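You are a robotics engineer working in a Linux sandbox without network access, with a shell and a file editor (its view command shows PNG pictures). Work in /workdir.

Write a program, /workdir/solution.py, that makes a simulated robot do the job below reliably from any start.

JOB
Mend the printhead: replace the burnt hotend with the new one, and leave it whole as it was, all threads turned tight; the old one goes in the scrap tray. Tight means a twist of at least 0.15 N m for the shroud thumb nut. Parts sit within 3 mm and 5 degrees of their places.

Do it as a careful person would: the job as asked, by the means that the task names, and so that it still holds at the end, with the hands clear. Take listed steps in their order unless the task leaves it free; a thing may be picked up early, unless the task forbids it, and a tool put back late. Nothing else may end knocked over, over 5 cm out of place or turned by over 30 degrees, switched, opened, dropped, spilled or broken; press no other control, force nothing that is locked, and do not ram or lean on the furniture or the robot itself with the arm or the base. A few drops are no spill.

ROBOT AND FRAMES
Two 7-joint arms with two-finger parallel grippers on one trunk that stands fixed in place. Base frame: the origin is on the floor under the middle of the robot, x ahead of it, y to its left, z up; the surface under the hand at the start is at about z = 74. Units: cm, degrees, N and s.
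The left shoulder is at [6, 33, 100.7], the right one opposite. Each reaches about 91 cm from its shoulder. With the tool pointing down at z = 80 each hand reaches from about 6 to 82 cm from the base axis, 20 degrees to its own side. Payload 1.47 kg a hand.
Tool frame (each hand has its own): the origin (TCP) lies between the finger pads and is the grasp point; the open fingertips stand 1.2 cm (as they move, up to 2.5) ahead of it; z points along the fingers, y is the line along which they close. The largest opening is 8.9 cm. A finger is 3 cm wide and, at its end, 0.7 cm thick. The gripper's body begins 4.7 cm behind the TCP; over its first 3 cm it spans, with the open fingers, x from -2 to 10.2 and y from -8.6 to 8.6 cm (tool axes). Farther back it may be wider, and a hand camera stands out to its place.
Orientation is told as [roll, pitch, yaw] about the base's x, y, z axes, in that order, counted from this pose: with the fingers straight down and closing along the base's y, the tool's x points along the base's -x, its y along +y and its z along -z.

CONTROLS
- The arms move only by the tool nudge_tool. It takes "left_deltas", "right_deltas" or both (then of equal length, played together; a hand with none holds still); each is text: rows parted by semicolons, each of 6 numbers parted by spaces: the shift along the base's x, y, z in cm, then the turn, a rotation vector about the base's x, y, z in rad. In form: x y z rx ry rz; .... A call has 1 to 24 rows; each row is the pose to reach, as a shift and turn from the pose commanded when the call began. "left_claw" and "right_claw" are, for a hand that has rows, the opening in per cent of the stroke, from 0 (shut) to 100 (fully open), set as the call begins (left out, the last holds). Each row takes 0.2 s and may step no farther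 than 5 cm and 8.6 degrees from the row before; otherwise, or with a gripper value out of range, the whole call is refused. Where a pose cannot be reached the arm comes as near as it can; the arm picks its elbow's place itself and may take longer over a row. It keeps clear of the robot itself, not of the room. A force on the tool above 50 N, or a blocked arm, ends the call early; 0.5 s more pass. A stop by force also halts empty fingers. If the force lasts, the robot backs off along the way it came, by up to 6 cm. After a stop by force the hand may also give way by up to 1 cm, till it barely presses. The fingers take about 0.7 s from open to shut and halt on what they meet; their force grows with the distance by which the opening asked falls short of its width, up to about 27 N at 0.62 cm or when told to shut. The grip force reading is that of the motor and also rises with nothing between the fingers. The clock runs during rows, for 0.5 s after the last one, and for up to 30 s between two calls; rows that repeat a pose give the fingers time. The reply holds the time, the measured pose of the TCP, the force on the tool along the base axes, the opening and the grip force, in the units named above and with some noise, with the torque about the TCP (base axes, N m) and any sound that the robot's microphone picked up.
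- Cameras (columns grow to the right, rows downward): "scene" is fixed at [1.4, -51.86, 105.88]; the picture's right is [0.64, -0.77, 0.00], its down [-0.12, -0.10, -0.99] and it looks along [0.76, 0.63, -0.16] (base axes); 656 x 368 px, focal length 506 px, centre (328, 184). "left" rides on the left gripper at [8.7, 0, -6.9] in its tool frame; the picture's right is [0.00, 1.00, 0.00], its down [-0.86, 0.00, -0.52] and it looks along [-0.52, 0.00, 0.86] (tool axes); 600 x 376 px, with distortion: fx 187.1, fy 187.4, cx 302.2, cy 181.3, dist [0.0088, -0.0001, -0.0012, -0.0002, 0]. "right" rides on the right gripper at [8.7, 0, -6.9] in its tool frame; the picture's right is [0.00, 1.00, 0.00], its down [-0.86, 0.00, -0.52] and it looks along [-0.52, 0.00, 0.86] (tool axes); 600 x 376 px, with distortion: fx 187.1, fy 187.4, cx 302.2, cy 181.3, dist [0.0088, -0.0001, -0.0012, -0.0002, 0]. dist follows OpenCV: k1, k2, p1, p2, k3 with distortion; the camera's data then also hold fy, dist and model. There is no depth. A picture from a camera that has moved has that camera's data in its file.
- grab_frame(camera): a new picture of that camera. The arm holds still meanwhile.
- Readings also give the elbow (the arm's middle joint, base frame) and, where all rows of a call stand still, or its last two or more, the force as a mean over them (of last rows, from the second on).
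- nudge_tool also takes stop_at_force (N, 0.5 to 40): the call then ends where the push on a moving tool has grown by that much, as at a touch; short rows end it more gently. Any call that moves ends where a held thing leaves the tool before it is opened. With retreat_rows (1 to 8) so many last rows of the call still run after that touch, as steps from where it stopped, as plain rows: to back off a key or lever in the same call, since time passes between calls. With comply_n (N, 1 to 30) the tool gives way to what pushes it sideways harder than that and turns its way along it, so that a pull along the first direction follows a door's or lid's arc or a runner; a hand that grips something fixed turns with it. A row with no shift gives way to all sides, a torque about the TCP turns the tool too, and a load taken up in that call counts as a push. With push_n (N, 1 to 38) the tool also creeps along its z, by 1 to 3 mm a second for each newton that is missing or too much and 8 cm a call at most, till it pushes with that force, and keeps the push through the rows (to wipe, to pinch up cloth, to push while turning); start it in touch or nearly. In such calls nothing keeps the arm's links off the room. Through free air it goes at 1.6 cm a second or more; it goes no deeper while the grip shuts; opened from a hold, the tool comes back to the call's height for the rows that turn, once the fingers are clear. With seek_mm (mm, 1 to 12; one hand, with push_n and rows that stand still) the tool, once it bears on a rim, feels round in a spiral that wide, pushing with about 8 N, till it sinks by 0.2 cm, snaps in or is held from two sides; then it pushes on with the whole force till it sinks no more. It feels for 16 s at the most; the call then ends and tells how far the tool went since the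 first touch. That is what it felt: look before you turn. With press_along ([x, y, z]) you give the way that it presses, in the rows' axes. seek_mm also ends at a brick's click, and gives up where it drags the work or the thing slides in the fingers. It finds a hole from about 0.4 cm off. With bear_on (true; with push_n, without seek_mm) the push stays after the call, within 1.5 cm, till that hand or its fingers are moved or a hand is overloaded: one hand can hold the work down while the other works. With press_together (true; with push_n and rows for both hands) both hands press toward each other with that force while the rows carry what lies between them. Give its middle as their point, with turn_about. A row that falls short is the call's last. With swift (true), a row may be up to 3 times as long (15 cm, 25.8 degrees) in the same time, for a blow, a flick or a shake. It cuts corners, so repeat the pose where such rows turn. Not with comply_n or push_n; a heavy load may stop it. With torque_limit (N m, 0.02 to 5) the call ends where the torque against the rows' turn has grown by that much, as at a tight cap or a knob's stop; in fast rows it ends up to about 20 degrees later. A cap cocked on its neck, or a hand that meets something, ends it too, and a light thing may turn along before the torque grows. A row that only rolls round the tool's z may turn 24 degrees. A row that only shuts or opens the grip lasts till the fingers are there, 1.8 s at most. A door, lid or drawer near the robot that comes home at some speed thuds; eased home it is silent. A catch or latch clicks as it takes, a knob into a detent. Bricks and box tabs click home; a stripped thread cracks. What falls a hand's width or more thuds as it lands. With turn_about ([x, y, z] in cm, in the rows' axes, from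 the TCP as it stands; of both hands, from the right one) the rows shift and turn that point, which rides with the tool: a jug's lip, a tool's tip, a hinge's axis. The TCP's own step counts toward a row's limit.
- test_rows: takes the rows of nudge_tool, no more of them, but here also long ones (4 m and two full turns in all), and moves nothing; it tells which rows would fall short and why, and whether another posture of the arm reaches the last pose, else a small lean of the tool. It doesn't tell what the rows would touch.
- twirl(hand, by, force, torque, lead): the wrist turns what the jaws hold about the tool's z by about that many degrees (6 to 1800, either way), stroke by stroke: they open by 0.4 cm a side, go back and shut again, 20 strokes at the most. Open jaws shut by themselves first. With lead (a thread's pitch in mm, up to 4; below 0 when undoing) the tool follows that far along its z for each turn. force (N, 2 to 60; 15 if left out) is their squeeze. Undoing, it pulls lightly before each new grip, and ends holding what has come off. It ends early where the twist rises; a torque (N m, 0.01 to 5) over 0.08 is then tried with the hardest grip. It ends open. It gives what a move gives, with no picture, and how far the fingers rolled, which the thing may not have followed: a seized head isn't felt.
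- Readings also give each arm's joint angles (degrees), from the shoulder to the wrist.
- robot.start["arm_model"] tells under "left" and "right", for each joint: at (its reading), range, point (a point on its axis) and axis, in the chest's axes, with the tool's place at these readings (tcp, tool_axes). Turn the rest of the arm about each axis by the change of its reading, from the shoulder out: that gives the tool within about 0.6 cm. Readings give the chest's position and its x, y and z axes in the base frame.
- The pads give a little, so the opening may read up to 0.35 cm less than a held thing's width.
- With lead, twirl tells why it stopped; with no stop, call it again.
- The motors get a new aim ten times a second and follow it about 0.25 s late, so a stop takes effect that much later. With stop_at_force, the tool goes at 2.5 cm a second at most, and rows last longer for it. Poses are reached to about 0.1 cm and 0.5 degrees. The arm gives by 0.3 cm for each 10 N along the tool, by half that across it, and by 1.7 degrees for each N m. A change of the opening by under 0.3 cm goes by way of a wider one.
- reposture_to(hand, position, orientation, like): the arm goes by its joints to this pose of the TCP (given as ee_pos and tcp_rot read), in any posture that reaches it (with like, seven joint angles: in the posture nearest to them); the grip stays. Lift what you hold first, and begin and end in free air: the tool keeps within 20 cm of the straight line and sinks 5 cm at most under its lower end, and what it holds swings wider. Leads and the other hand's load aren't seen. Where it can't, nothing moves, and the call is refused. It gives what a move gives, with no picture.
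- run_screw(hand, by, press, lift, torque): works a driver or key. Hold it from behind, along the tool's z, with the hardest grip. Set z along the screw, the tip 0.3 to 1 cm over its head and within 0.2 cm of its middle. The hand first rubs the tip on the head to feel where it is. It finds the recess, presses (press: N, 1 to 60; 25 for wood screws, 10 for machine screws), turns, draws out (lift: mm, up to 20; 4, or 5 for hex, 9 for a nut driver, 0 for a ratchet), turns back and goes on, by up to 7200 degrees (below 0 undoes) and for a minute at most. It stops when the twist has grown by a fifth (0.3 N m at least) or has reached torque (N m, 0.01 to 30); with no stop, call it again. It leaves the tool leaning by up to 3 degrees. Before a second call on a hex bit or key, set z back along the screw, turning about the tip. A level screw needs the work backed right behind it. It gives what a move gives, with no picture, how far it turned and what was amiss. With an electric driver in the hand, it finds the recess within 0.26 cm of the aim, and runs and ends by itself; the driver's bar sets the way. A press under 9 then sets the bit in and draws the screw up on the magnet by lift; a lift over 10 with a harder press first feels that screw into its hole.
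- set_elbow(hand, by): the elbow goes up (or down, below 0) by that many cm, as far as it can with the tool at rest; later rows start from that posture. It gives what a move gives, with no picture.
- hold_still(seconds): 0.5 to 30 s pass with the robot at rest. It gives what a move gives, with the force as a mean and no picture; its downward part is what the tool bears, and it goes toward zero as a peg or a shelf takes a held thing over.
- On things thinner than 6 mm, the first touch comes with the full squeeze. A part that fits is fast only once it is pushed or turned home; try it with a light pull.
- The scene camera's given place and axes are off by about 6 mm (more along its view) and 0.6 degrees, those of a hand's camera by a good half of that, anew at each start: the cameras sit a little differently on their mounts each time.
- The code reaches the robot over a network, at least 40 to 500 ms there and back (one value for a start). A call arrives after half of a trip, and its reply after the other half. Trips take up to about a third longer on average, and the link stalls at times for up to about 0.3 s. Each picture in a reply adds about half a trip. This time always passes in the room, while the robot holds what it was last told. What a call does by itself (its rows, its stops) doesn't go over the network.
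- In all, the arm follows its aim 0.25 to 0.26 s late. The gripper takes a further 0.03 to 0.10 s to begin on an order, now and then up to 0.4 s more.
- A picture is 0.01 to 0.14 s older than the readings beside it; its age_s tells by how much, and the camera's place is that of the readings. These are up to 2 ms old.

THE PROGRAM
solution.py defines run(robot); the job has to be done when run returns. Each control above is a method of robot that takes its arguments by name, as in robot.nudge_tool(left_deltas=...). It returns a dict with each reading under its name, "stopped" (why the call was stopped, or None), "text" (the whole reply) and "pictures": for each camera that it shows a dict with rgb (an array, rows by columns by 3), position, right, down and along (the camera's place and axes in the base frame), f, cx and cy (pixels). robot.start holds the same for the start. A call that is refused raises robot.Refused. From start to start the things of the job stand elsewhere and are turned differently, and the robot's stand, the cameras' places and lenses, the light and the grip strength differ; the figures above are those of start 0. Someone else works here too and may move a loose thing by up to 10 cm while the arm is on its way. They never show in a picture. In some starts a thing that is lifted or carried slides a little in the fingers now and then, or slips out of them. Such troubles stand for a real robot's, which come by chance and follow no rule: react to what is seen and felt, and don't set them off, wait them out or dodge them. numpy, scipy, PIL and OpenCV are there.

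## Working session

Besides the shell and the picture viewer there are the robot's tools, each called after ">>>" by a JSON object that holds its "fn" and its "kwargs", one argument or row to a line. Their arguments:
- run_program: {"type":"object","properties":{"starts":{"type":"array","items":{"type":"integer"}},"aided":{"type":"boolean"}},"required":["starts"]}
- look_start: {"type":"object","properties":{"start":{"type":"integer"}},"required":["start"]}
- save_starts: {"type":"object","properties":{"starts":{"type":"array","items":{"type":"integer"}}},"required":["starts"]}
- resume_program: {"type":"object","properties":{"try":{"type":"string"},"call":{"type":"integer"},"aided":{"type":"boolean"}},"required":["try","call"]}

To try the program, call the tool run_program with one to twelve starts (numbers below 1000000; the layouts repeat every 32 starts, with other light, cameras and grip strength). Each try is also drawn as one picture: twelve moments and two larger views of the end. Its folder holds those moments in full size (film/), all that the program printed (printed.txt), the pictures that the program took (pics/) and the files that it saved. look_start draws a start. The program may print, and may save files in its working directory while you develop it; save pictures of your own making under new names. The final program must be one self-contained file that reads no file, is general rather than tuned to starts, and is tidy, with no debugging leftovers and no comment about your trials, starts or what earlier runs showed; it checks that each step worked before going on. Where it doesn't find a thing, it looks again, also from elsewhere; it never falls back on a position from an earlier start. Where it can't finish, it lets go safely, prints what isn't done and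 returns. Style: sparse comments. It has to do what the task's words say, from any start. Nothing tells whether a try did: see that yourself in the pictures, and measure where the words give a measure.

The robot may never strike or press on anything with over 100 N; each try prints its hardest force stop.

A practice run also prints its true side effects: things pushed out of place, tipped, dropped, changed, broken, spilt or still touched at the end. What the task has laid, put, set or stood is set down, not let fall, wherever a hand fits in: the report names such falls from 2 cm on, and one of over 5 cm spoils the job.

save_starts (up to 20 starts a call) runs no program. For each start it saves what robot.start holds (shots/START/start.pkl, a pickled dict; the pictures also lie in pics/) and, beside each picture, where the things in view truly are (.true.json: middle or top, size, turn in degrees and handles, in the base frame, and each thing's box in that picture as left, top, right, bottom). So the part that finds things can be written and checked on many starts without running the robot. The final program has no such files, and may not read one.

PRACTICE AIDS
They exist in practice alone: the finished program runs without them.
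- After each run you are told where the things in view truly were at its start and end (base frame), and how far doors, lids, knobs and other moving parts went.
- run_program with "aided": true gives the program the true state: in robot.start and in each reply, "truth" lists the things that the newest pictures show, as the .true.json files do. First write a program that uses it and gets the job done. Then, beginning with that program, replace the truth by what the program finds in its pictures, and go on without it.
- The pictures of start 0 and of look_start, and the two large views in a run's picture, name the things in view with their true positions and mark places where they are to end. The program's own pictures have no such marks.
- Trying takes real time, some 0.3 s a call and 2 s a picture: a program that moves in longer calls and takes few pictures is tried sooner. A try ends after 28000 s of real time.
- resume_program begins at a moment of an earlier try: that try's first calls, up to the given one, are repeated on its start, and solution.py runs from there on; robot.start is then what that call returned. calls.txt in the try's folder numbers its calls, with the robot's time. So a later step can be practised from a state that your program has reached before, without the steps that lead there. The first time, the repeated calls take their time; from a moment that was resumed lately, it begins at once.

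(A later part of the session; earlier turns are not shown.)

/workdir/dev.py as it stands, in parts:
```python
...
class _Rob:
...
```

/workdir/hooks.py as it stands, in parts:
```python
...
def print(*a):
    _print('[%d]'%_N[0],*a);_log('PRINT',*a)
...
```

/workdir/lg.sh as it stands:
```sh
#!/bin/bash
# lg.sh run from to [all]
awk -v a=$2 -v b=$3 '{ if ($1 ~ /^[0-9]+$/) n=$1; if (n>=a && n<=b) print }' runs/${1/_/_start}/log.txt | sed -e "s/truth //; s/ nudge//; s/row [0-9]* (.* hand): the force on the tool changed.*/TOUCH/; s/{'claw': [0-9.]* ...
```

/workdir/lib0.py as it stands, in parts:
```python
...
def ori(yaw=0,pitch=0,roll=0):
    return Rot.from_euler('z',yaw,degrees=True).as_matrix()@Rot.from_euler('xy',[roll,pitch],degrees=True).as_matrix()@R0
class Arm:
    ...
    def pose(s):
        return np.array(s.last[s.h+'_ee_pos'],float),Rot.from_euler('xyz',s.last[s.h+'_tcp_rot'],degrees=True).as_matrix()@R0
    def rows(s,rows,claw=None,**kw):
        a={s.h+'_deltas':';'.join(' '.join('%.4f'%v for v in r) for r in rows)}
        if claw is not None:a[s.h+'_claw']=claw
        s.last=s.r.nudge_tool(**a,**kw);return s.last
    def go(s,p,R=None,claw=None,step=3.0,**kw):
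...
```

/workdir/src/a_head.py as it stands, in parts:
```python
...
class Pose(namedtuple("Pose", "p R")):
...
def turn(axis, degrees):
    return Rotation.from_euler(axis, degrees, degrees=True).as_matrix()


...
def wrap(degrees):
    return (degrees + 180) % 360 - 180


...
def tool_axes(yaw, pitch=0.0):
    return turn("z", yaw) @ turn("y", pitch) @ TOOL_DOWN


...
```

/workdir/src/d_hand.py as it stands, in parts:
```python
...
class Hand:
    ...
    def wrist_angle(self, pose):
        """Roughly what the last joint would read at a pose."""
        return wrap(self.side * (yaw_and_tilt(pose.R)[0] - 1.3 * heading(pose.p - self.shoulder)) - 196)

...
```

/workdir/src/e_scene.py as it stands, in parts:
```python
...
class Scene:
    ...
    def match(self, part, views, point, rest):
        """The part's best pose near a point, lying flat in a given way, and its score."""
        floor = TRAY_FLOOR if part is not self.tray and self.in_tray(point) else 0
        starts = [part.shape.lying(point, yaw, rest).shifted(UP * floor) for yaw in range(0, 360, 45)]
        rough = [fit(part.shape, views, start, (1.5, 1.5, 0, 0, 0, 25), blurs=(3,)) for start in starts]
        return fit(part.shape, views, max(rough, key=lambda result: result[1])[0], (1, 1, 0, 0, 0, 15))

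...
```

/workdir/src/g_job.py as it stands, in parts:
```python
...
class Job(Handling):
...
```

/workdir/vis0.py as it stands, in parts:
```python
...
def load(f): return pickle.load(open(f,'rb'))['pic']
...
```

```bash
cd /workdir && cat > /tmp/st2.py <<'E'
from dev import *
import re,glob,dev
job=Job(dev._Rob())
for f in sorted(glob.glob('runs/02[2-6]*/log.txt')):
    seq=[]
    for l in open(f):
        m=re.match(r'\s*(\d+)\s+([\d.]+) ([lr]) (\w+) (\d+) \[([^\]]*)\] y(\S+) t\[([^\]]*)\].*J7 (\S+)',l)
        if not m or m[3]!='l': continue
        h=job.hands[m[3]=='r'];p=np.array(eval(m[6]));y=float(m[7]);t=np.radians(np.r_[eval(m[8]),0])
        R=Rotation.from_rotvec(turn('z',y)@t).as_matrix()@tool_axes(y);P=Pose(p,R)
        seq.append((int(m[1]),wrap(float(m[9])-h.wrist_angle(P))))
    print(f.split('/')[1],' '.join('%d:%.0f'%s for s in seq[::max(1,len(seq)//28)]))
E
python3 /tmp/st2.py; ./lg.sh 026_120 1 60 | grep -v "^   " | cut -c1-150
```

```text
022_start22 2:24 12:-1 19:2 23:2 27:-1 31:-2 36:16 40:-1 44:-5 49:10 53:10 57:11 61:11 66:10 70:8 92:6 97:6 103:9 107:9 113:10 119:9 123:9 129:16 135:17 139:20 145:15 151:16 155:14
022_start3 2:30 12:-6 19:-4 23:1 27:2 32:12 36:17 40:2 44:2 49:12 53:12 57:12 62:12 66:9 70:17 94:8 99:10 104:10 108:10 112:7 118:7 124:10 128:10 134:9 140:11 144:11 150:17 156:18 160:13 166:11 172:16 176:22 181:9
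022_start31 2:27 12:-5 20:-23 27:6 31:-4 35:-1 39:-2 44:15 48:-0 53:4 60:9 64:8 69:9 73:9 77:3 82:3 89:17 94:8 99:8 104:8 110:18 115:22 121:22 129:15 135:16 140:26 145:28 150:-1 154:-11 158:19 166:17 172:20 177:20 181:20 186:11
023_start3 59:12 60:12 61:12 62:12 63:12 64:12 65:12 66:12 67:11 69:17 71:22 74:13 75:12 76:12 77:12 78:12 79:12 80:12 81:10 83:17 85:22 88:14 90:21 92:17 94:10 97:14 99:22 101:17 103:10 106:15 108:22 110:17 112:11 115:15 117:22 119:17 121:11 124:16 126:22 128:18 130:11 133:15 135:22 137:19 139:12 142:16 144:23 146:18 148:12 151:16 153:23 155:19 157:12
024_start34 2:25 8:6 12:-1 16:-10 19:2 21:1 23:1 25:-2 27:-1 29:-1 31:-1 33:-0 36:16 38:17 40:-2 42:-1 44:-1 46:-1 49:-9 52:1 56:-9 59:-1 63:-6 66:-1 70:-5 73:-0 77:-4 80:1 84:-4 87:0 91:-4 94:1 98:-4 101:1 105:-4 108:1 112:-4 115:1 119:-3 122:16
024_start38 1:28 12:-5 19:-4 23:-3 27:-2 31:-2 36:11 40:2 44:-1 49:9 53:9 57:8 65:10 69:9 73:8 79:6 86:8 90:8 94:9 98:20 116:10 122:12 129:11 136:8 142:11 149:10 156:7 162:9 168:34
024_start40 2:27 26:-1 45:-1 61:11 81:6 102:7 121:13 143:13 164:10 187:9 207:-2 227:46 246:1 268:-36 287:11 305:13 324:7 345:7 366:6 385:13 405:107 425:3 446:4 466:-141 486:7 509:4 528:4 548:4 567:5
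024_start42 2:34 19:-6 27:-3 36:18 44:3 53:14 65:13 73:11 87:17 102:23 117:-2 131:15 143:18 158:0 167:7 180:12 193:11 204:16 214:13 224:35 233:7 245:80 255:7 268:2 281:-3 293:17 303:15 316:11 327:4 337:13 349:8
024_start61 1:26 14:-8 21:-2 26:-1 31:-2 37:14 42:-0 47:-4 53:10 58:10 64:10 69:8 77:9 82:12 88:13 94:5 102:11 108:9 117:9 122:14 128:14 135:9 141:9 148:9 155:9 162:18 169:17 175:13 182:14 187:5
024_start62 2:32 14:-15 21:-7 26:-3 32:10 37:-1 42:-1 48:13 53:12 59:13 64:12 74:20 84:14 94:33 100:25 110:16 120:10 130:23 140:9 148:11 154:7 164:16 174:10 184:24 194:9 204:13 214:16 224:7 234:17 239:16 249:8 257:-0 262:66
025_start40 159:11 160:-32 162:9 164:10 166:14 168:20 170:16 172:17 174:11 176:6 178:29 180:30 181:31 182:31 183:152 184:169 185:170 186:169 187:169 188:169 189:167 190:13 192:13 194:18 196:24 198:14 199:10 201:10 202:9 203:9 205:16 207:15 208:15 209:15 210:15 212:12 213:12
026_start104 2:38 19:-12 27:-0 38:23 47:21 60:17 68:-3 77:12 89:19 99:22 110:12 121:16 130:15 143:15 153:16 163:13 173:13 186:20 195:18 208:13 220:21 232:0 242:21 254:-12 263:26 275:42 286:36 296:31 308:35 320:35 332:28
026_start109 1:27 16:-12 23:-1 31:15 39:19 47:24 56:-1 62:-17 79:-4 87:-6 93:-12 100:-9 106:44 133:-10 141:36 164:-5 171:-5 180:-6 190:5 197:51 203:-18 214:-13 222:-11 230:-8 238:7 281:5 287:4 296:15 304:116 310:131 321:15 329:17
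026_start120 2:42 12:30 19:39 23:38 27:41 31:40 36:37 40:35 44:38 52:39 56:51 62:52 68:41 72:43 78:38 86:46 94:52 100:53 106:37 112:52 117:41 125:43 130:42 134:42 139:30 145:27 151:38 156:34 164:38 169:27 174:27 178:32 183:72
026_start125 1:27 18:-2 25:-1 36:14 43:-1 50:-3 58:10 69:8 76:6 90:11 97:10 105:4 116:8 124:8 134:9 146:15 155:8 164:17 174:8 183:18 194:17 203:23 214:16 223:16 233:53 242:18 252:32 260:5 272:14 280:11 290:15
026_start127 2:23 25:20 37:-1 49:-0 74:12 88:10 102:7 117:16 136:16 151:15 164:17 179:11 195:13 211:15 223:18 238:16 252:8 268:19 282:19 297:160 313:18 330:17 344:20 359:119 375:18 390:18 404:14 418:108 436:12
026_start97 2:25 8:7 12:-1 16:-10 19:3 21:-6 23:-1 25:-1 27:10 30:9 34:22 37:14 39:14 41:8 43:7 46:24 50:16 54:16 56:16 58:-2 60:-1 62:-3 64:-4 66:-2 69:11 71:11 73:9 77:16 81:18 83:18 85:18 87:19 89:19 92:17 96:15 100:12 102:12 104:11 106:9 108:9 110:20 331:20
  10   17.8 l 10 [71.34,20.86,85.4] y80.0 w 8.87 F [0.0,0.1,0.6] J7 -72.4   
  11 look left
  12   21.1 l 10 [71.42,20.48,85.55] y129.9 w 8.87 F [-0.8,0.2,-0.1] J7 -22.5   
  13 look left
  14   24.5 l 11 [71.54,20.44,85.53] y-170.0 w 8.87 F [-0.4,0.5,0.2] J7 37.1   
  15 look left
  16   28.2 l 12 [71.49,20.45,85.51] y-105.0 w 8.87 F [-0.9,-0.1,0.4] J7 102.6   
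  17 look left
STEP 2 take_off_nut after call 17 real 25
  18   33.9 l 20 [71.5,24.89,85.45] y105.9 w 4.29 F [0.0,0.8,-0.2] J7 -43.2   
  19   35.6 l 5 [71.43,25.25,85.62] y89.8 w 4.29 F [-0.6,0.5,0.4] J7 -58.9   
  20   38.1 l 9 [71.47,25.32,82.58] y89.8 w 4.26 F [0.0,0.1,-0.5] J7 -58.2 {'force': 5.0}  
  21  104.8 l twirl 1 [71.49,25.32,82.84] y-40.7 w 3.27 F [0.5,-0.1,-0.9] J7 168.8 {'by': -1800.0,'lead': -0.8,'force': 40.0} -950.0 
  22  178.7 l twirl 1 [71.45,25.35,83.09] y-50.7 t[0.4,-1.0] w 3.27 F [0.1,-0.5,-0.1] J7 160.0 {'by': -1800.0,'lead': -0.8,'force': 40.0} -890.0 
  23  209.4 l twirl 1 [71.43,25.32,83.58] y-50.6 w 2.22 F [-0.3,-0.2,-0.6] J7 160.1 {'by': -1800.0,'lead': -0.8,'force': 40.0} -360.0 it has come off 
  24  210.5 l 2 [71.43,25.31,83.57] y-50.6 w 2.22 F [0.0,0.8,0.6] J7 160.1   
  25  213.3 l 10 [71.54,25.39,85.54] y-50.6 w 2.22 F [-0.7,0.2,-0.2] J7 159.4 {'force': 12.0}  
  26  216.5 l 12 [71.11,32.62,79.48] y-50.6 w 2.22 F [-0.1,0.1,-0.1] J7 155.2   
  27  217.5 l 1 [71.26,32.56,79.61] y-50.6 w 2.22 F [-0.4,0.5,0.0] J7 154.7   
  28  219.4 l 6 [71.25,32.5,77.98] y-50.6 w 2.22 F [-0.4,-0.4,-0.9] J7 155.1 {'force': 3.0}  
  29  222.1 l 15 [71.24,32.59,77.12] y-50.6 w 2.22 F [-0.2,0.0,0.8] J7 155.2 {'force': 2.5}   TOUCH
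  30  223.4 l 2 [71.24,32.59,77.11] y-50.6 w 3.49 F [0.2,-0.1,-0.9] J7 155.2   
  31  225.1 l 5 [71.17,32.56,81.58] y-50.6 w 3.49 F [0.4,-0.8,-0.5] J7 154.4   
  32 look left
STEP 3 take_off_nut after call 32 real 168
  33  230.3 l 20 [71.49,21.16,84.51] y160.4 w 4.29 F [-0.4,0.2,-0.4] J7 16.7   
  34  233.3 l 11 [71.31,15.65,85.52] y90.5 w 4.29 F [0.0,-0.1,0.4] J7 -49.7   
  35  235.8 l 9 [71.64,15.68,82.56] y90.5 w 4.29 F [-0.6,0.1,0.6] J7 -49.6 {'force': 5.0}  
  36  236.8 l 1 [71.54,15.72,82.61] y89.8 w 4.29 F [0.1,-0.3,-0.1] J7 -49.9   
  37  302.5 l twirl 1 [71.47,15.78,82.81] y-60.9 w 3.28 F [-0.2,0.1,-0.1] J7 156.3 {'by': -1800.0,'lead': -0.8,'force': 40.0} -930.0 
  38  377.0 l twirl 1 [71.45,15.72,83.14] y-60.8 w 3.28 F [-0.3,0.1,-0.7] J7 157.1 {'by': -1800.0,'lead': -0.8,'force': 40.0} -900.0 
  39  407.3 l twirl 1 [71.4,15.77,83.68] y-60.7 w 2.22 F [-0.3,-0.5,1.0] J7 157.1 {'by': -1800.0,'lead': -0.8,'force': 40.0} -360.0 it has come off it
  40  408.5 l 2 [71.39,15.77,83.67] y-60.7 w 2.22 F [0.2,0.2,-0.1] J7 157.1   
  41  411.2 l 10 [71.4,15.72,85.4] y-60.7 w 2.22 F [-0.6,0.1,-1.5] J7 156.6 {'force': 12.0}  
  42  413.3 l 6 [67.35,15.99,83.86] y-60.6 w 2.22 F [0.4,-0.4,-0.9] J7 162.2   
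  43  414.6 l 2 [67.36,15.99,83.84] y-60.6 w 3.75 F [0.2,0.3,-0.5] J7 162.2   
PRINT Trying again: DROP thumb nut at [-4.1,-4.5,7.7].
  44  418.7 l 16 [69.37,16.62,89.42] y-159.8 w 8.85 F [0.0,0.3,0.3] J7 60.9   
  45 look left
  46  422.2 l 12 [60.11,35.06,83.4] y-130.2 w 8.85 F [0.3,0.3,0.7] J7 85.1   
  47 look left
  48  426.4 l 15 [59.9,36.45,83.22] y140.1 w 8.85 F [0.3,-0.4,0.1] J7 -3.0   
  49 look left
  50  430.5 l 15 [61.44,36.46,83.31] y49.9 w 8.85 F [0.2,0.0,0.0] J7 -92.7   
  51 look left
STEP 4 take_off_shroud after call 51 real 314
  52  437.5 l 20 [71.53,20.53,85.11] y-179.9 w 5.64 F [-0.3,0.2,-0.5] J7 37.0   
  53  440.1 l 9 [71.49,20.49,82.14] y-179.9 w 5.64 F [-0.6,0.0,-0.2] J7 37.8 {'force': 5.0}  
  54  441.4 l 2 [71.48,20.48,82.14] y-180.0 w 3.97 F [-0.1,0.0,0.4] J7 37.8   
  55  444.2 l 10 [71.46,20.42,83.86] y-180.0 w 3.97 F [0.9,0.2,-0.8] J7 37.4 {'force': 12.0}  
  56  447.6 l 13 [60.71,20.6,81.0] y-179.9 w 3.97 F [0.2,-0.3,-0.7] J7 51.4   
  57  449.0 l 2 [60.72,20.6,81.0] y-179.9 w 5.48 F [-0.3,-0.6,-0.8] J7 51.4   
PRINT Trying again: DROP fan shroud at [-10.8,0.1,4.0].
  58  451.1 l 7 [62.72,21.33,89.52] y-160.0 w 8.88 F [-0.2,0.1,-0.2] J7 65.6   
  59 look left
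  60  453.5 l 6 [60.04,20.49,83.3] y-160.0 w 8.88 F [0.1,-0.9,-0.8] J7 70.8   
```

```bash
cd /workdir && python3 -c "
import pickle,json,glob
for i in sorted(map(int,__import__('os').listdir('shots'))):
    s=pickle.load(open('shots/%d/start.pkl'%i,'rb'))
    print(i,s['left_joint angles'],s['left_elbow'],s['left_ee_pos'],'|',s['right_joint angles'],s['right_elbow'])
"; ls runs/026_start120 | head -20; cat lib0.py | head -60
```

```text
0 [75.6, -18.7, -49.1, 119.6, -14.6, 73.4, -147.7] [8.14, 39.98, 129.41] [45.35, 18.9, 102.26] | [65.7, -20.3, -36.2, 117.7, -12.1, 79.2, -146.5] [6.35, -39.87, 129.47]
1 [38.2, -19.1, -14.6, 117.7, -4.8, 80.8, -154.9] [2.89, 37.12, 130.06] [41.96, 19.54, 107.53] | [81.9, -26.5, -50.4, 124.6, -21.0, 74.1, -139.4] [8.34, -43.49, 128.15]
2 [50.9, -33.8, -17.1, 121.8, -9.4, 90.8, -143.6] [-0.33, 43.37, 127.83] [33.87, 19.63, 111.29] | [48.1, -16.2, -10.1, 115.2, -2.8, 80.8, -141.1] [4.37, -36.02, 130.18]
3 [68.3, -35.9, -28.0, 121.5, -16.0, 91.1, -135.3] [3.14, 46.06, 127.08] [34.48, 18.6, 110.55] | [39.1, -12.7, -0.8, 112.5, -0.2, 80.2, -141.6] [5.09, -33.76, 130.28]
4 [63.8, -27.0, -43.2, 115.1, -18.2, 85.5, -154.7] [4.91, 43.48, 128.62] [44.14, 27.58, 108.53] | [85.1, -23.7, -50.3, 115.3, -18.3, 80.8, -139.6] [9.38, -41.99, 128.83]
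5 [34.7, -29.5, -16.7, 127.7, -8.2, 80.9, -158.6] [-1.47, 40.14, 128.7] [38.67, 25.44, 106.17] | [59.4, -22.7, -20.9, 116.7, -7.9, 84.7, -139.2] [4.36, -39.63, 129.72]
6 [50.8, -17.1, -12.6, 116.4, -3.8, 80.4, -140.7] [4.54, 36.75, 130.23] [37.86, 10.02, 107.45] | [73.7, -24.5, -61.7, 119.7, -22.4, 73.8, -159.1] [7.51, -43.8, 128.51]
7 [39.5, -14.5, -13.7, 114.7, -3.5, 79.5, -153.1] [4.86, 35.56, 130.36] [43.2, 16.58, 107.0] | [82.4, -24.7, -49.8, 121.2, -19.2, 76.1, -139.9] [9.04, -42.36, 128.96]
8 [69.6, -30.4, -39.1, 119.2, -18.6, 85.5, -143.9] [5.15, 44.79, 128.07] [40.82, 21.81, 107.96] | [33.3, -6.4, -4.0, 116.1, -0.5, 70.2, -150.6] [7.85, -32.5, 130.51]
9 [72.3, -24.9, -42.6, 123.1, -17.0, 76.4, -143.3] [6.87, 42.55, 128.6] [42.23, 18.87, 103.4] | [56.0, -20.7, -18.0, 119.1, -6.3, 80.8, -139.9] [4.06, -38.78, 129.85]
10 [64.6, -46.1, -34.5, 122.7, -24.3, 97.2, -144.2] [0.89, 50.49, 124.08] [35.75, 29.44, 110.76] | [38.2, -11.7, 0.5, 109.5, 0.1, 82.2, -141.3] [5.22, -33.14, 130.68]
11 [72.9, -21.3, -49.9, 118.5, -16.6, 76.2, -150.9] [7.75, 41.09, 128.9] [45.94, 22.57, 103.6] | [83.3, -27.9, -49.3, 119.4, -21.1, 80.3, -138.8] [8.79, -44.12, 128.1]
12 [83.7, -45.5, -43.7, 117.9, -29.9, 97.3, -134.3] [7.59, 51.27, 123.77] [38.84, 25.14, 110.33] | [47.2, -17.5, -9.9, 114.7, -3.0, 82.6, -141.8] [4.09, -36.59, 130.28]
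13 [70.8, -30.0, -41.0, 123.0, -19.4, 81.0, -143.0] [5.68, 44.42, 128.02] [41.12, 21.19, 105.28] | [89.7, -40.0, -48.6, 115.0, -28.9, 93.5, -133.2] [9.84, -49.11, 125.45]
14 [70.2, -28.4, -54.5, 117.3, -23.1, 80.9, -156.9] [6.15, 44.74, 127.74] [46.53, 31.15, 104.91] | [51.2, -18.7, -13.5, 112.4, -4.3, 85.8, -141.3] [4.24, -37.31, 129.96]
15 [65.7, -32.2, -26.5, 121.4, -13.8, 88.1, -136.7] [3.46, 44.63, 127.94] [35.24, 17.07, 109.68] | [91.2, -38.4, -51.4, 117.7, -29.1, 88.8, -132.6] [10.61, -48.43, 125.33]
16 [80.8, -46.8, -46.1, 127.3, -31.8, 89.2, -134.1] [6.67, 52.07, 123.64] [38.9, 25.04, 104.9] | [53.0, -9.8, -23.4, 113.1, -4.0, 76.0, -149.1] [7.74, -34.14, 130.27]
17 [39.2, -16.6, -14.5, 119.0, -4.2, 77.1, -153.7] [3.89, 36.23, 130.2] [42.68, 17.84, 105.44] | [83.9, -27.1, -50.0, 119.8, -20.9, 79.2, -138.7] [8.83, -43.61, 128.28]
18 [40.0, -13.0, -13.4, 114.0, -3.0, 78.7, -152.4] [5.56, 35.17, 130.22] [43.57, 15.6, 106.61] | [75.9, -40.0, -42.9, 123.2, -26.0, 88.5, -138.9] [5.64, -49.16, 125.5]
19 [83.3, -36.9, -49.2, 124.2, -27.3, 82.8, -135.8] [8.35, 48.01, 126.35] [41.15, 21.21, 104.05] | [30.4, -4.9, 0.0, 108.5, 0.0, 76.3, -149.6] [8.57, -31.43, 130.25]
20 [-37.8, -25.0, 23.9, 131.0, 10.4, 72.5, 160.9] [1.06, 26.38, 129.06] [41.58, 39.0, 101.57] | [26.1, 5.0, 11.6, 95.1, -1.0, 80.0, -142.2] [12.65, -28.5, 129.29]
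21 [37.3, -21.1, -14.8, 117.6, -5.3, 82.9, -155.8] [2.01, 37.5, 129.94] [41.32, 20.87, 108.58] | [84.5, -25.5, -50.0, 117.3, -19.6, 80.2, -139.2] [9.01, -42.66, 128.6]
22 [35.4, -26.9, -15.9, 123.1, -7.2, 83.0, -157.9] [-0.44, 39.32, 129.15] [39.46, 24.19, 107.91] | [61.6, -21.9, -22.5, 118.8, -8.3, 81.6, -138.3] [4.72, -39.43, 129.49]
23 [67.8, -19.1, -44.1, 114.7, -13.4, 79.6, -152.2] [7.07, 39.98, 129.62] [45.65, 21.68, 106.16] | [83.3, -18.9, -49.7, 115.4, -14.7, 77.5, -141.6] [9.28, -39.72, 129.56]
24 [65.8, -37.6, -26.4, 121.8, -15.8, 92.7, -136.3] [2.21, 46.93, 126.87] [33.78, 19.83, 111.15] | [37.8, -7.6, 3.4, 107.2, 0.5, 80.4, -138.9] [6.86, -31.91, 130.18]
25 [84.8, -40.5, -45.3, 115.3, -27.7, 95.0, -135.4] [8.24, 49.4, 125.49] [40.06, 23.19, 110.56] | [36.9, -6.7, -7.6, 115.0, -0.9, 71.6, -150.3] [7.84, -32.5, 130.35]
26 [-84.7, -22.4, 58.7, 110.1, 19.2, 82.4, 149.4] [9.79, 23.97, 128.87] [47.55, 43.43, 106.9] | [27.9, 7.2, 11.3, 88.7, -1.4, 84.3, -140.7] [13.19, -28.08, 129.08]
27 [81.8, -46.8, -45.1, 124.2, -31.2, 92.3, -134.1] [7.08, 52.39, 123.27] [38.83, 25.13, 106.83] | [45.4, -16.0, -7.7, 115.9, -2.2, 79.9, -141.6] [4.56, -35.46, 130.22]
28 [62.5, -33.2, -24.3, 120.7, -13.0, 90.1, -138.2] [2.07, 44.69, 127.92] [34.71, 18.15, 110.8] | [46.2, -16.3, -8.6, 112.1, -2.4, 84.1, -141.8] [4.21, -35.89, 130.3]
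29 [72.4, -25.2, -41.4, 118.5, -16.5, 81.3, -143.6] [6.68, 42.51, 128.9] [42.19, 18.99, 106.38] | [64.6, -13.2, -34.0, 113.0, -7.5, 78.1, -147.2] [7.62, -36.51, 130.16]
30 [58.2, -41.5, -43.4, 122.2, -27.0, 90.4, -157.3] [0.43, 48.77, 125.05] [40.25, 36.1, 107.64] | [25.8, -4.6, 4.3, 115.0, 0.4, 69.6, -150.1] [8.44, -31.31, 130.11]
31 [51.9, -16.2, -25.1, 120.9, -7.1, 74.0, -150.3] [5.39, 37.09, 130.34] [43.04, 17.0, 103.42] | [66.2, -18.2, -37.3, 121.6, -11.4, 73.3, -146.4] [6.59, -38.96, 129.63]
calls.txt
film
film.png
log.txt
pics
printed.txt
solution.py
step1.pkl
step2.pkl
step3.pkl
step4.pkl
step5.pkl
truth.pkl
v0003.pkl
v0004.pkl
v0007.pkl
v0009.pkl
v0011.pkl
v0013.pkl
v0015.pkl
import numpy as np, pickle, time
from scipy.spatial.transform import Rotation as Rot
R0=np.diag([-1.,1.,-1.])
def ori(yaw=0,pitch=0,roll=0):
    return Rot.from_euler('z',yaw,degrees=True).as_matrix()@Rot.from_euler('xy',[roll,pitch],degrees=True).as_matrix()@R0
class Arm:
    def __init__(s,robot,hand):
        s.r=robot;s.h=hand;s.last=robot.start;s.n=0
    def pose(s):
        return np.array(s.last[s.h+'_ee_pos'],float),Rot.from_euler('xyz',s.last[s.h+'_tcp_rot'],degrees=True).as_matrix()@R0
    def rows(s,rows,claw=None,**kw):
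        a={s.h+'_deltas':';'.join(' '.join('%.4f'%v for v in r) for r in rows)}
        if claw is not None:a[s.h+'_claw']=claw
        s.last=s.r.nudge_tool(**a,**kw);return s.last
    def go(s,p,R=None,claw=None,step=3.0,**kw):
        while True:
            p0,Rc=s.pose()
            d=np.array(p,float)-p0
            w=np.zeros(3) if R is None else Rot.from_matrix(R@Rc.T).as_rotvec()
            n=int(max(1,np.ceil(np.linalg.norm(d)/step),np.ceil(np.degrees(np.linalg.norm(w))/8)))
            m=min(n,24)
            s.rows([np.r_[d,w]*(i+1)/n for i in range(m)],claw,**kw)
            if m==n or s.last['stopped']:return s.last
    def show(s,tag=''):
        l=s.last;h=s.h
        ex={k:v for k,v in l.items() if not k.startswith(('left_','right_','chest')) and k not in('text','truth','pictures','time','stopped') and 'joints allow' not in k}
        log(tag,'t',l['time'],l[h+'_ee_pos'],l[h+'_tcp_rot'],'F',l.get(h+'_mean force',l[h+'_ft_force']),'Tz',l[h+'_torque'][2],'w',l[h+'_gripper_width'],'g',l[h+'_grasp_force'],'J7',l[h+'_joint angles'][6],(l['stopped'] or '')[:110],ex or '')
    def snap(s,name):
        f=s.r.grab_frame(camera=s.h)
        pickle.dump({'pic':f['pictures'][s.h],'state':{k:v for k,v in s.last.items() if k!='pictures'},'f':{k:v for k,v in f.items() if k!='pictures'}},open(name+'.pkl','wb'))
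        return f
def truth(robot,name):
    return [t for t in robot.start['truth'] if t['name']==name]

def log(*a):
    with open('log.txt','a') as f: print(*a,file=f)
def tr(f,*names):
    for t in f['truth']:
        if any(n in t['name'] for n in names): log('   ',t['name'],t.get('centre'),t.get('yaw'),t.get('tilt'),t.get('foot_top_z'))
def fine(a,p,R,tol=0.06,n=6):
    for k in range(n):
        q,Rc=a.pose()
        e=np.array(p)-q;w=Rot.from_matrix(R@Rc.T).as_rotvec()
        if np.linalg.norm(e[:2])<tol and abs(e[2])<0.15 and np.degrees(np.linalg.norm(w))<0.7:return
        g=1 if np.linalg.norm(e)>0.25 else 0.6
        a.rows([np.r_[e*g,w*g]])
def down(a,d,f=4,step=0.15,**kw):
    n=int(min(24,np.ceil(d/step)))
    return a.rows([[0,0,-d*(i+1)/n,0,0,0] for i in range(n)],stop_at_force=f,**kw)
def claw(a,c):
    a.rows([[0]*6]*2,claw=c)
def up(a,d,**kw):
    p,R=a.pose();a.go(p+[0,0,d],step=1,**kw)
def look(a,name,*n):
    a.show(name);f=a.snap(name);tr(f,*n);return f
```

>>> {"fn": "save_starts", "kwargs": {
  "starts": [120,97]
}}

```text
shots/120: start.pkl, pics/000_scene.true.json, pics/000_right.true.json, pics/000_left.true.json
shots/97: start.pkl, pics/000_scene.true.json, pics/000_right.true.json, pics/000_left.true.json
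```

```bash
cd /workdir && cp solution.py /tmp/sol_026.py && cat lib0.py > solution.py && cat >> solution.py <<'E'
def run(robot):
    a=Arm(robot,'left')
    def st(tag):
        l=a.last;print(tag,l['left_ee_pos'],l['left_tcp_rot'],l['left_joint angles'],l['left_elbow'],l['stopped'])
    st('start');print(robot.start['text'])
    def rowsto(p,R,n):
        p0,Rc=a.pose();d=np.array(p,float)-p0;w=Rot.from_matrix(R@Rc.T).as_rotvec()
        return [np.r_[d,w]*(i+1)/n for i in range(n)]
    def txt(rows): return ';'.join(' '.join('%.4f'%v for v in r) for r in rows)
    r=rowsto((75,1.5,81.3),ori(0,-14),5)
    t=robot.test_rows(left_deltas=txt(r));print({k:v for k,v in t.items()})
    a.rows(r);print(a.last['text']);st('after')
    a.last=robot.set_elbow(hand='left',by=-6);print(a.last['text']);st('elbow')
    r=rowsto((75,1.5,81.3),ori(0,-14),5)
    t=robot.test_rows(left_deltas=txt(r));print(t['text'])
    a.rows(r);st('after')
    a.last=robot.set_elbow(hand='left',by=-6);st('elbow')
    r=rowsto((75,1.5,81.3),ori(0,-14),5)
    t=robot.test_rows(left_deltas=txt(r));print(t['text'])
    a.rows(r);st('after')
    a.go((72,4,88));st('up')
    a.go((52,16,99),ori(10,-20));st('lookout')
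    a.go((36,30,100),ori(30));st('home')
E
```

```text
(no output)
```

>>> {"fn": "resume_program", "kwargs": {
  "try": "026_start120",
  "call": 104,
  "aided": true
}}

```text
start 120: the program ran to its end; ended at 567 s after 11 calls; force stops 0; side effects: ph burnt is still touched; picture: runs/028_start120/film.png
truly, at the start (base frame, cm): new hotend middle [59.7, -1.7, 75.1], turned -30.0 degrees; fan shroud middle [71.5, 20.5, 79.1], turned -90.0 degrees; shroud thumb nut middle [71.5, 25.3, 80.4], turned -90.0 degrees; shroud thumb nut middle [71.5, 15.7, 80.4], turned -90.0 degrees; burnt hotend middle [71.2, 20.5, 78.0], turned -90.0 degrees; scrap top [75.2, 1.4, 74.4], turned 101.0 degrees
truly, at the end (base frame, cm): new hotend middle [59.7, -1.7, 75.1], turned -30.0 degrees; fan shroud middle [60.1, 20.6, 75.4], turned -109.0 degrees; shroud thumb nut middle [71.3, 32.5, 74.9], turned -55.0 degrees; shroud thumb nut middle [60.8, 35.8, 75.1], turned -84.0 degrees; burnt hotend middle [36.6, 30.5, 97.6], turned -59.0 degrees; scrap top [75.2, 1.4, 74.4], turned 101.0 degrees
29.9]
right_ft_force: [0.1, -0.6, 0.2]
right_torque: [-0.03, -0.03, 0.02]
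right_gripper_width: 8.88
right_grasp_force: 0.0
right_joint angles: [30.4, -37.1, -19.5, 142.3, -12.1, 73.4, -132.0]
right_elbow: [-4.57, -41.51, 127.16]
left joints allow a turn about the tool's z of: [70.0, -270.0]
chest position: [-0.01, 0.0, 100.71]
chest axes: [[1.0, 0.0, 0.0], [0.0, 1.0, 0.0], [0.0, 0.0, 1.0]]
after [72.09, 3.78, 81.15] [-0.8, -12.7, 25.6] [175.2, -87.6, -86.5, 57.5, -102.2, 90.8, -102.3] [35.37, 30.29, 102.19] None
time: 557.0
left_ee_pos: [72.13, 3.82, 81.18]
left_tcp_rot: [-0.8, -12.7, 25.7]
left_ft_force: [0.3, -0.7, 0.0]
left_torque: [-0.01, -0.01, 0.0]
left_gripper_width: 2.18
left_grasp_force: 28.2
left_joint angles: [175.1, -87.6, -86.5, 57.5, -102.2, 90.8, -102.3]
left_elbow: [35.37, 30.29, 102.19]
left hand out of reach, approached as far as the arm can: row 1
right_ee_pos: [36.12, -29.74, 99.96]
right_tcp_rot: [0.2, -0.1, -29.9]
right_ft_force: [0.2, -0.5, 0.5]
right_torque: [0.0, -0.01, 0.02]
right_gripper_width: 8.88
right_grasp_force: 0.1
right_joint angles: [30.4, -37.1, -19.5, 142.3, -12.1, 73.4, -132.0]
right_elbow: [-4.57, -41.51, 127.16]
chest position: [-0.01, 0.0, 100.71]
chest axes: [[1.0, 0.0, 0.0], [0.0, 1.0, 0.0], [0.0, 0.0, 1.0]]
elbow [72.13, 3.82, 81.18] [-0.8, -12.7, 25.7] [175.1, -87.6, -86.5, 57.5, -102.2, 90.8, -102.3] [35.37, 30.29, 102.19] None
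left hand would fall short: row 1, 2, 3, 4, 5 (row 1: joint 1 at its end (1 is at the shoulder); short by 0.5 cm and 3.0 degrees; another posture of the arm reaches the last pose)
after [72.35, 3.81, 81.15] [-0.8, -13.2, 24.2] [175.0, -87.6, -86.7, 57.7, -102.4, 90.2, -103.6] [35.37, 30.29, 102.19] None
elbow [72.34, 3.81, 81.14] [-0.8, -13.2, 24.2] [175.0, -87.6, -86.7, 57.7, -102.4, 90.2, -103.6] [35.37, 30.29, 102.19] None
left hand would fall short: row 1, 2, 3, 4, 5 (row 1: joint 1 at its end (1 is at the shoulder); short by 0.5 cm and 3.0 degrees; another posture of the arm reaches the last pose)
after [72.52, 3.67, 81.12] [-0.8, -13.2, 22.7] [175.3, -87.7, -86.8, 57.1, -102.4, 89.8, -105.4] [35.43, 30.29, 102.29] None
up [71.97, 4.0, 87.94] [-0.8, -13.2, 22.7] [175.3, -80.5, -86.7, 56.4, -96.4, 93.6, -106.3] [35.27, 30.25, 106.06] None
lookout [51.82, 15.93, 99.11] [0.3, -20.0, 9.7] [128.4, -74.0, -64.1, 120.9, -82.7, 100.8, -98.2] [27.15, 51.45, 110.85] None
home [36.06, 30.12, 99.96] [0.0, 0.2, 30.2] [100.2, -86.2, -47.9, 135.5, -54.6, 115.0, -84.6] [14.97, 60.87, 106.18] None
```

```bash
cd /workdir; cat > /tmp/st2.py <<'E'
from dev import *
import re,glob,dev
job=Job(dev._Rob())
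for f in sorted(glob.glob('runs/019*/log.txt')+glob.glob('runs/02[01]*/log.txt')):
    seq=[]
    for l in open(f):
        m=re.match(r'\s*(\d+)\s+([\d.]+) ([lr]) (\w+) (\d+) \[([^\]]*)\] y(\S+) t\[([^\]]*)\].*J7 (\S+)',l)
        if not m: continue
        h=job.hands[m[3]=='r'];p=np.array(eval(m[6]));y=float(m[7]);t=np.radians(np.r_[eval(m[8]),0])
        R=Rotation.from_rotvec(turn('z',y)@t).as_matrix()@tool_axes(y);P=Pose(p,R)
        seq.append((m[3]+m[1],wrap(float(m[9])-h.wrist_angle(P))))
    n=int(f.split('/')[1].split('start')[1])
    print(n%32,' '.join('%s:%.0f'%s for s in seq), p)
E
python3 /tmp/st2.py | sort -n
```

```text
0 r1:27 l2:31 r5:32 l6:-4 l8:-5 l10:-8 l12:-10 l14:-13 l16:-15 l18:-5 l19:-4 r20:32 [ 36.03 -30.01 100.03]
1 r1:29 l2:25 r5:35 l6:7 l8:6 l10:2 l12:-2 l14:-6 l16:-10 l18:22 l19:47 r20:35 [ 35.98 -30.04  99.95]
2 r1:33 l2:38 r5:42 l6:-8 l8:-9 l10:-12 l12:-15 l14:-16 l16:-19 l18:-11 l19:-6 r20:42 [ 36.02 -29.89 100.01]
3 r1:25 l2:28 r5:25 l6:2 l8:2 l10:-1 l12:-3 l14:-6 l16:-9 l18:27 l19:53 r20:25 [ 35.99 -30.01  99.98]
4 r1:27 l2:29 r5:33 l6:0 l8:-1 l10:-4 l12:-6 l14:-8 l16:-10 l18:-1 l19:-3 r20:33 [ 35.99 -30.   100.  ]
5 r1:25 l2:38 r5:26 l6:-5 l8:-5 l10:-6 l12:-9 l14:-10 l16:-11 l18:-9 l19:-6 r20:26 [ 35.91 -30.09 100.07]
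6 l1:25 r2:34 r5:44 l6:6 l8:6 l10:2 l12:-1 l14:-4 l16:-7 l18:17 l19:45 r20:44 [ 36.04 -30.12  99.93]
7 l1:25 r2:34 r5:44 l6:7 l8:6 l10:2 l12:-1 l14:-6 l16:-10 l18:22 l19:48 r20:44 [ 36. -30. 100.]
8 r1:27 l2:30 r5:32 l6:-2 l8:-4 l10:-7 l12:-11 l14:-14 l16:-17 l18:-6 l19:-4 r20:32 [ 36.01 -30.06 100.04]
9 l1:26 r2:29 r5:36 l6:4 l8:3 l10:-1 l12:-3 l14:-7 l16:-11 l18:21 l19:50 r20:37 [ 35.98 -29.99  99.99]
10 r1:24 l2:-26 r5:22 l6:-26 l8:-26 l10:-20 l11:-15 l12:-15 l14:-16 l16:-16 l18:-16 l20:-39 l21:-17 r22:21 [ 36.01 -29.95 100.04]
11 r1:34 l2:25 r5:44 l6:7 l8:6 l10:2 l12:-1 l14:-6 l16:-10 l18:21 l19:47 r20:44 [ 36.05 -29.96  99.96]
12 r1:24 l2:28 r5:21 l6:-0 l8:-1 l10:-5 l12:-8 l14:-11 l16:-15 l18:31 l19:57 r20:21 [ 36.02 -30.05  99.94]
13 l1:29 r2:30 r5:37 l6:-1 l8:-0 l10:-5 l12:-8 l14:-11 l16:-13 l18:28 l19:55 r20:37 [ 36.05 -30.11 100.04]
14 r1:23 l2:26 r5:19 l6:3 l8:2 l10:-2 l12:-5 l14:-10 l16:-13 l18:27 l19:53 r20:19 [ 36.05 -29.99 100.03]
15 r1:26 l2:31 r5:31 l6:-4 l8:-5 l10:-7 l12:-10 l14:-13 l16:-15 l18:-4 l19:-4 r20:30 [ 36.15 -30.03  99.96]
16 r1:24 l2:41 r5:22 l6:32 l8:33 l10:30 l12:30 l14:30 l16:30 l18:49 l19:66 r20:22 [ 36.03 -29.98 100.03]
17 l1:26 r2:34 r5:44 l6:3 l8:3 l10:0 l12:-3 l14:-6 l16:-9 l18:18 l19:48 r20:44 [ 35.99 -29.97  99.96]
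18 l1:25 r2:34 r5:45 l6:5 l8:5 l10:2 l12:-1 l14:-4 l16:-7 l18:17 l19:45 r20:45 [ 36.   -30.03  99.98]
19 r1:25 l2:28 r5:27 l6:-0 l8:-1 l10:-4 l12:-8 l14:-12 l16:-15 l18:33 l19:57 r20:26 [ 36.04 -30.02  99.95]
20 r1:23 l2:28 r5:18 l6:3 l8:3 l10:-1 l12:-4 l14:-7 l16:-9 l18:30 l19:54 r20:17 [ 35.93 -30.01  99.96]
21 r1:27 l2:37 r5:33 l6:-8 l8:-8 l10:-12 l12:-14 l14:-17 l16:-18 l18:-11 l19:-5 r20:32 [ 36.09 -29.97  99.96]
22 l1:28 r2:34 r5:43 l6:0 l8:-0 l10:-4 l12:-8 l14:-11 l16:-15 l18:32 l19:57 r20:44 [ 35.99 -30.1  100.04]
23 r1:32 l2:25 r5:43 l6:7 l8:6 l10:2 l12:-1 l14:-6 l16:-10 l18:22 l19:47 r20:42 [ 36.02 -29.99 100.05]
24 r1:25 l2:29 r5:25 l6:2 l8:1 l10:-2 l12:-5 l14:-7 l16:-10 l18:-0 l19:-4 r20:25 [ 35.98 -30.02 100.  ]
25 r1:23 l2:-25 r5:20 l6:-27 l8:-27 l10:-21 l11:-16 l12:-16 l14:-15 l16:-15 l18:-16 l20:-40 l21:-17 r22:20 [ 35.98 -30.09  99.99]
26 r1:24 l2:44 r5:21 l6:33 l8:33 l10:31 l12:30 l14:30 l16:30 l18:49 l19:65 r20:21 [ 36.   -29.93 100.11]
27 r1:33 l2:25 r5:43 l6:7 l8:7 l10:3 l12:-1 l14:-5 l16:-9 l18:21 l19:46 r20:43 [ 36.03 -30.04  99.92]
28 r1:26 l2:35 r5:30 l6:-7 l8:-7 l10:-11 l12:-14 l14:-17 l16:-19 l18:-10 l19:-6 r20:29 [ 36.03 -30.02 100.06]
29 l1:26 r2:30 r5:37 l6:4 l8:3 l10:-1 l12:-4 l14:-7 l16:-12 l18:23 l19:51 r20:37 [ 36.01 -30.02  99.97]
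30 r1:19 l2:27 r5:9 l6:3 l8:2 l10:-2 l12:-6 l14:-11 l16:-15 l18:34 l19:56 r20:9 [ 35.96 -30.13 100.06]
31 l1:28 r2:40 r5:49 l6:-0 l8:-0 l10:-4 l12:-6 l14:-10 l16:-13 l18:27 l19:55 r20:49 [ 36.01 -29.96  99.96]
```

```bash
cd /workdir && python3 -c "
from PIL import Image
ims=[Image.open('shots/%d/pics/000_scene.png'%i).resize((437,245)) for i in range(0,32,2)]
W=Image.new('RGB',(437*4,245*4))
for i,m in enumerate(ims): W.paste(m,(437*(i%4),245*(i//4)))
W.save('v/a.png')
"
```

```text
(no output)
```

View /workdir/v/a.png

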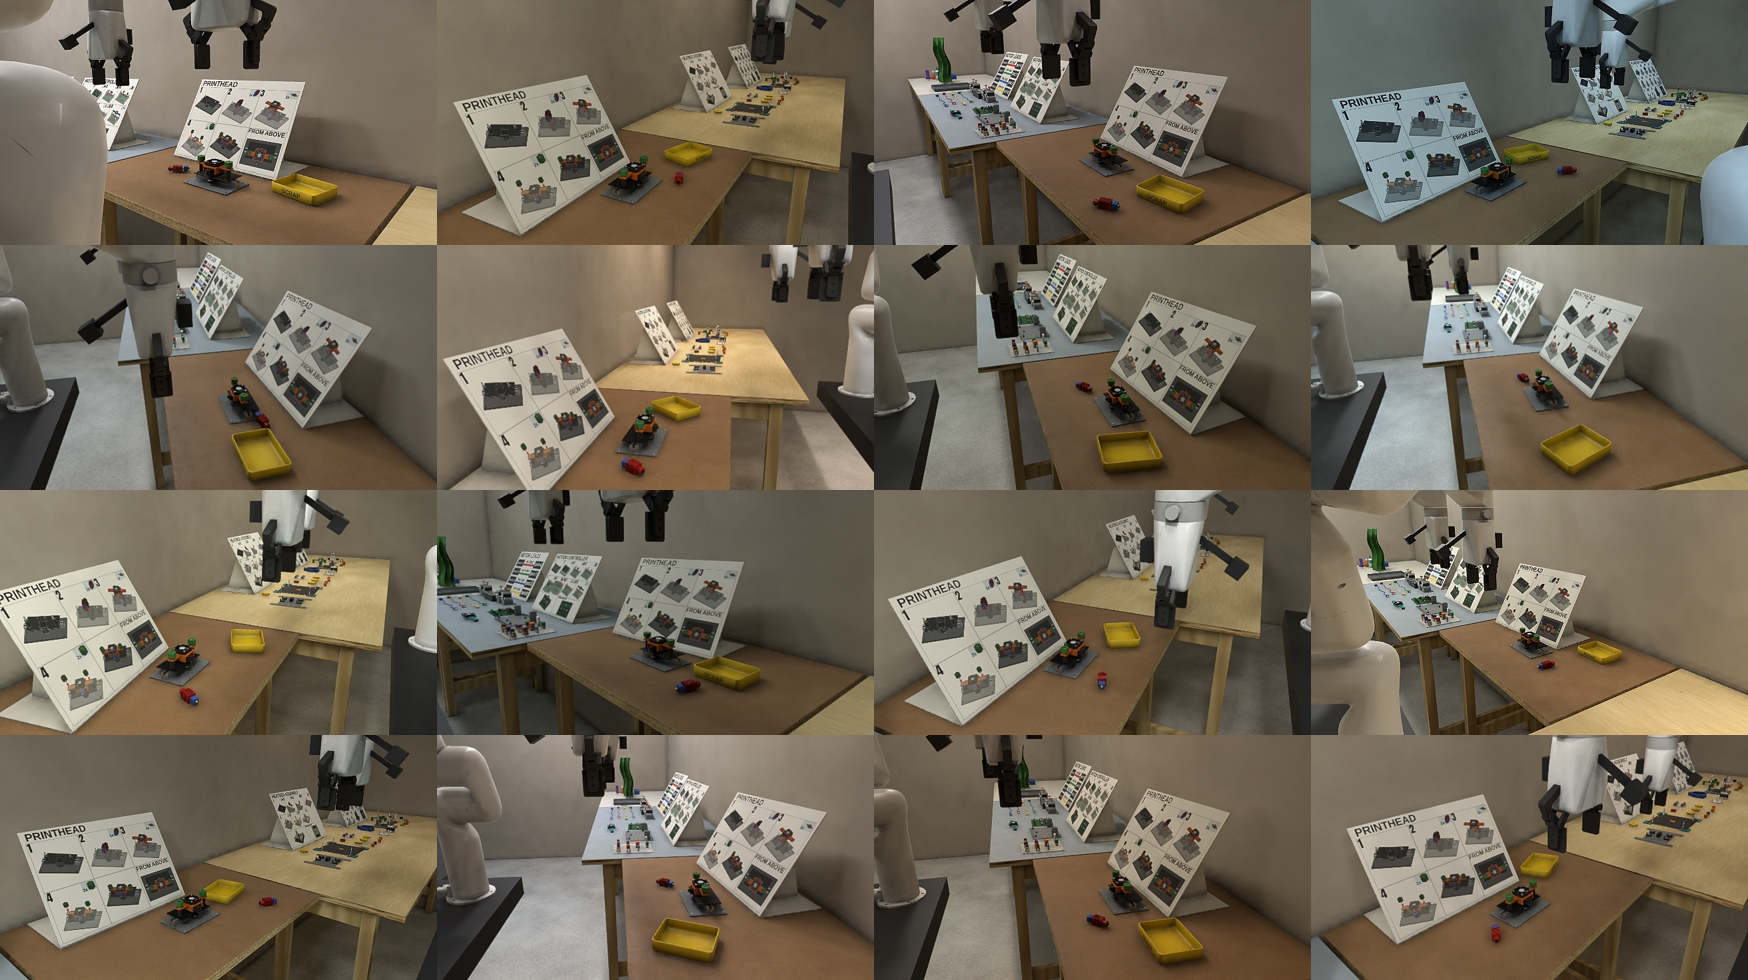

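```bash
cd /workdir && cat lib0.py > solution.py && cat >> solution.py <<'E'
def run(robot):
    a=Arm(robot,'left');b=Arm(robot,'right')
    def st(tag,a=a):
        l=a.last;h=a.h;print(tag,l['time'],l[h+'_ee_pos'],l[h+'_tcp_rot'],l[h+'_joint angles'],l[h+'_elbow'],l['stopped'])
    def home(a,s):
        try:a.last=robot.reposture_to(hand=a.h,position=[36,30*s,100],orientation=[0,0,30*s],like=[6,-35,0,135,0,80,-144])
        except robot.Refused as e: print('refused',e)
        st('repost',a)
    a.go((70,4,88));a.go((36,30,100),ori(30));st('home')
    home(a,1);print(a.last['text'][:600])
    b.last=a.last;st('right',b);home(b,-1);a.last=b.last
    a.go((75,1.5,85),ori(0,-14),step=2.5);st('work')
    a.go((66,0,88),ori(170),step=2.5);st('work')
    a.go((50,25,89),ori(50),step=2.5);st('work')
    a.go((70,20,89),ori(170),step=2.5);st('work')
    a.go((70,20,89),ori(300),step=2.5);st('work')
    a.go((48,-5,89),ori(200),step=2.5);st('work')
    a.go((48,-5,89),ori(60),step=2.5);st('work')
    a.go((58,-16,84),ori(0),step=2.5);st('work')
    a.go((36,30,100),ori(30),step=2.5);st('home')
    home(a,1);b.last=a.last
    b.go((62,5,88),ori(-20),step=2.5);st('work',b)
    b.go((36,-30,100),ori(-30),step=2.5);st('home',b)
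    home(b,-1)
E
```

```text
(no output)
```

>>> {"fn": "resume_program", "kwargs": {
  "try": "026_start120",
  "call": 104,
  "aided": true
}}

```text
start 120: the program ran to its end; ended at 613 s after 17 calls; force stops 0; side effects: ph burnt is still touched; picture: runs/029_start120/film.png
truly, at the start (base frame, cm): new hotend middle [59.7, -1.7, 75.1], turned -30.0 degrees; fan shroud middle [71.5, 20.5, 79.1], turned -90.0 degrees; shroud thumb nut middle [71.5, 25.3, 80.4], turned -90.0 degrees; shroud thumb nut middle [71.5, 15.7, 80.4], turned -90.0 degrees; burnt hotend middle [71.2, 20.5, 78.0], turned -90.0 degrees; scrap top [75.2, 1.4, 74.4], turned 101.0 degrees
truly, at the end (base frame, cm): new hotend middle [59.7, -1.7, 75.1], turned -30.0 degrees; fan shroud middle [60.1, 20.6, 75.4], turned -109.0 degrees; shroud thumb nut middle [71.3, 32.5, 74.9], turned -55.0 degrees; shroud thumb nut middle [60.8, 35.8, 75.1], turned -84.0 degrees; burnt hotend middle [36.5, 30.3, 97.6], turned -60.0 degrees; scrap top [75.2, 1.4, 74.4], turned 101.0 degrees
127.74] None
time: 562.8
left_ee_pos: [35.96, 30.03, 100.02]
left_tcp_rot: [0.2, 0.0, 29.8]
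left_ft_force: [0.4, 0.1, -1.2]
left_torque: [0.02, 0.01, -0.02]
left_gripper_width: 2.18
left_grasp_force: 28.0
left_joint angles: [7.8, -34.8, -1.7, 142.5, -1.1, 72.4, -143.4]
left_elbow: [-6.17, 34.92, 127.74]
right_ee_pos: [36.13, -29.73, 99.96]
right_tcp_rot: [0.2, -0.1, -29.9]
right_ft_force: [0.2, 0.2, -0.5]
right_torque: [-0.01, -0.03, 0.0]
right_gripper_width: 8.88
right_grasp_force: 0.0
right_joint angles: [30.4, -37.1, -19.5, 142.3, -12.1, 73.3, -132.0]
right_elbow: [-4.57, -41.51, 127.16]
chest position:
right 562.8 [36.13, -29.73, 99.96] [0.2, -0.1, -29.9] [30.4, -37.1, -19.5, 142.3, -12.1, 73.3, -132.0] [-4.57, -41.51, 127.16] None
repost 564.1 [36.04, -30.03, 99.97] [0.1, -0.1, -29.9] [7.8, -35.0, -1.8, 142.7, -1.0, 72.1, -143.4] [-6.31, -34.75, 127.56] None
work 569.2 [74.95, 1.59, 84.96] [-0.3, -14.2, 0.5] [22.9, 59.8, 7.0, 49.1, -14.1, 59.0, -147.8] [31.52, 21.52, 110.97] None
work 574.5 [66.14, -0.09, 87.96] [-0.2, 0.2, 169.5] [37.9, 51.7, -17.3, 56.2, 13.8, 73.7, 12.5] [27.64, 18.39, 114.95] None
work 578.3 [50.05, 25.07, 88.98] [0.4, 0.0, 50.2] [18.5, 1.7, -8.2, 128.4, 0.0, 50.3, -119.6] [12.14, 31.65, 129.73] None
work 582.2 [69.8, 19.81, 89.08] [-0.3, -0.3, 170.0] [25.0, 42.2, -20.5, 71.3, 14.2, 69.3, -5.6] [28.09, 24.76, 119.02] None
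work 586.4 [70.02, 20.15, 88.96] [0.0, 0.1, -60.0] [37.0, 48.0, -41.9, 70.2, 31.1, 72.9, 116.0] [27.47, 21.24, 117.47] None
work 589.9 [48.14, -4.95, 89.07] [0.3, 0.2, -159.8] [65.7, 24.8, -27.6, 100.3, 13.2, 57.8, 53.5] [14.96, 18.86, 125.54] None
work 594.3 [48.02, -5.11, 88.94] [-0.4, 0.0, 60.0] [46.9, 22.6, -5.3, 100.5, 2.4, 56.6, -79.4] [17.42, 21.61, 125.69] None
work 596.7 [57.91, -16.06, 84.02] [0.1, -0.1, -0.2] [41.2, 64.4, 6.3, 38.3, -5.9, 77.4, -134.9] [27.27, 13.8, 108.64] None
home 601.9 [35.98, 30.06, 99.75] [0.2, 0.0, 30.0] [18.7, -35.4, -10.6, 142.8, -6.5, 72.4, -138.0] [-6.03, 37.9, 127.62] None
repost 603.0 [36.01, 29.99, 99.99] [0.2, 0.0, 29.9] [8.9, -34.8, -2.5, 142.5, -1.6, 72.3, -142.7] [-6.04, 34.98, 127.98] None
work 607.7 [62.01, 5.07, 88.01] [-0.3, 0.2, -20.1] [27.8, 48.6, 11.4, 60.4, -9.0, 72.1, -121.7] [28.06, -20.27, 116.16] None
home 612.2 [36.02, -30.06, 99.93] [0.3, -0.2, -29.8] [7.0, -35.1, -1.2, 142.9, -0.6, 71.8, -144.1] [-6.42, -34.62, 127.65] None
repost 613.2 [36.01, -29.95, 100.01] [0.1, -0.1, -29.7] [8.4, -35.0, -2.2, 142.7, -1.3, 72.2, -143.2] [-6.14, -35.05, 127.93] None
```

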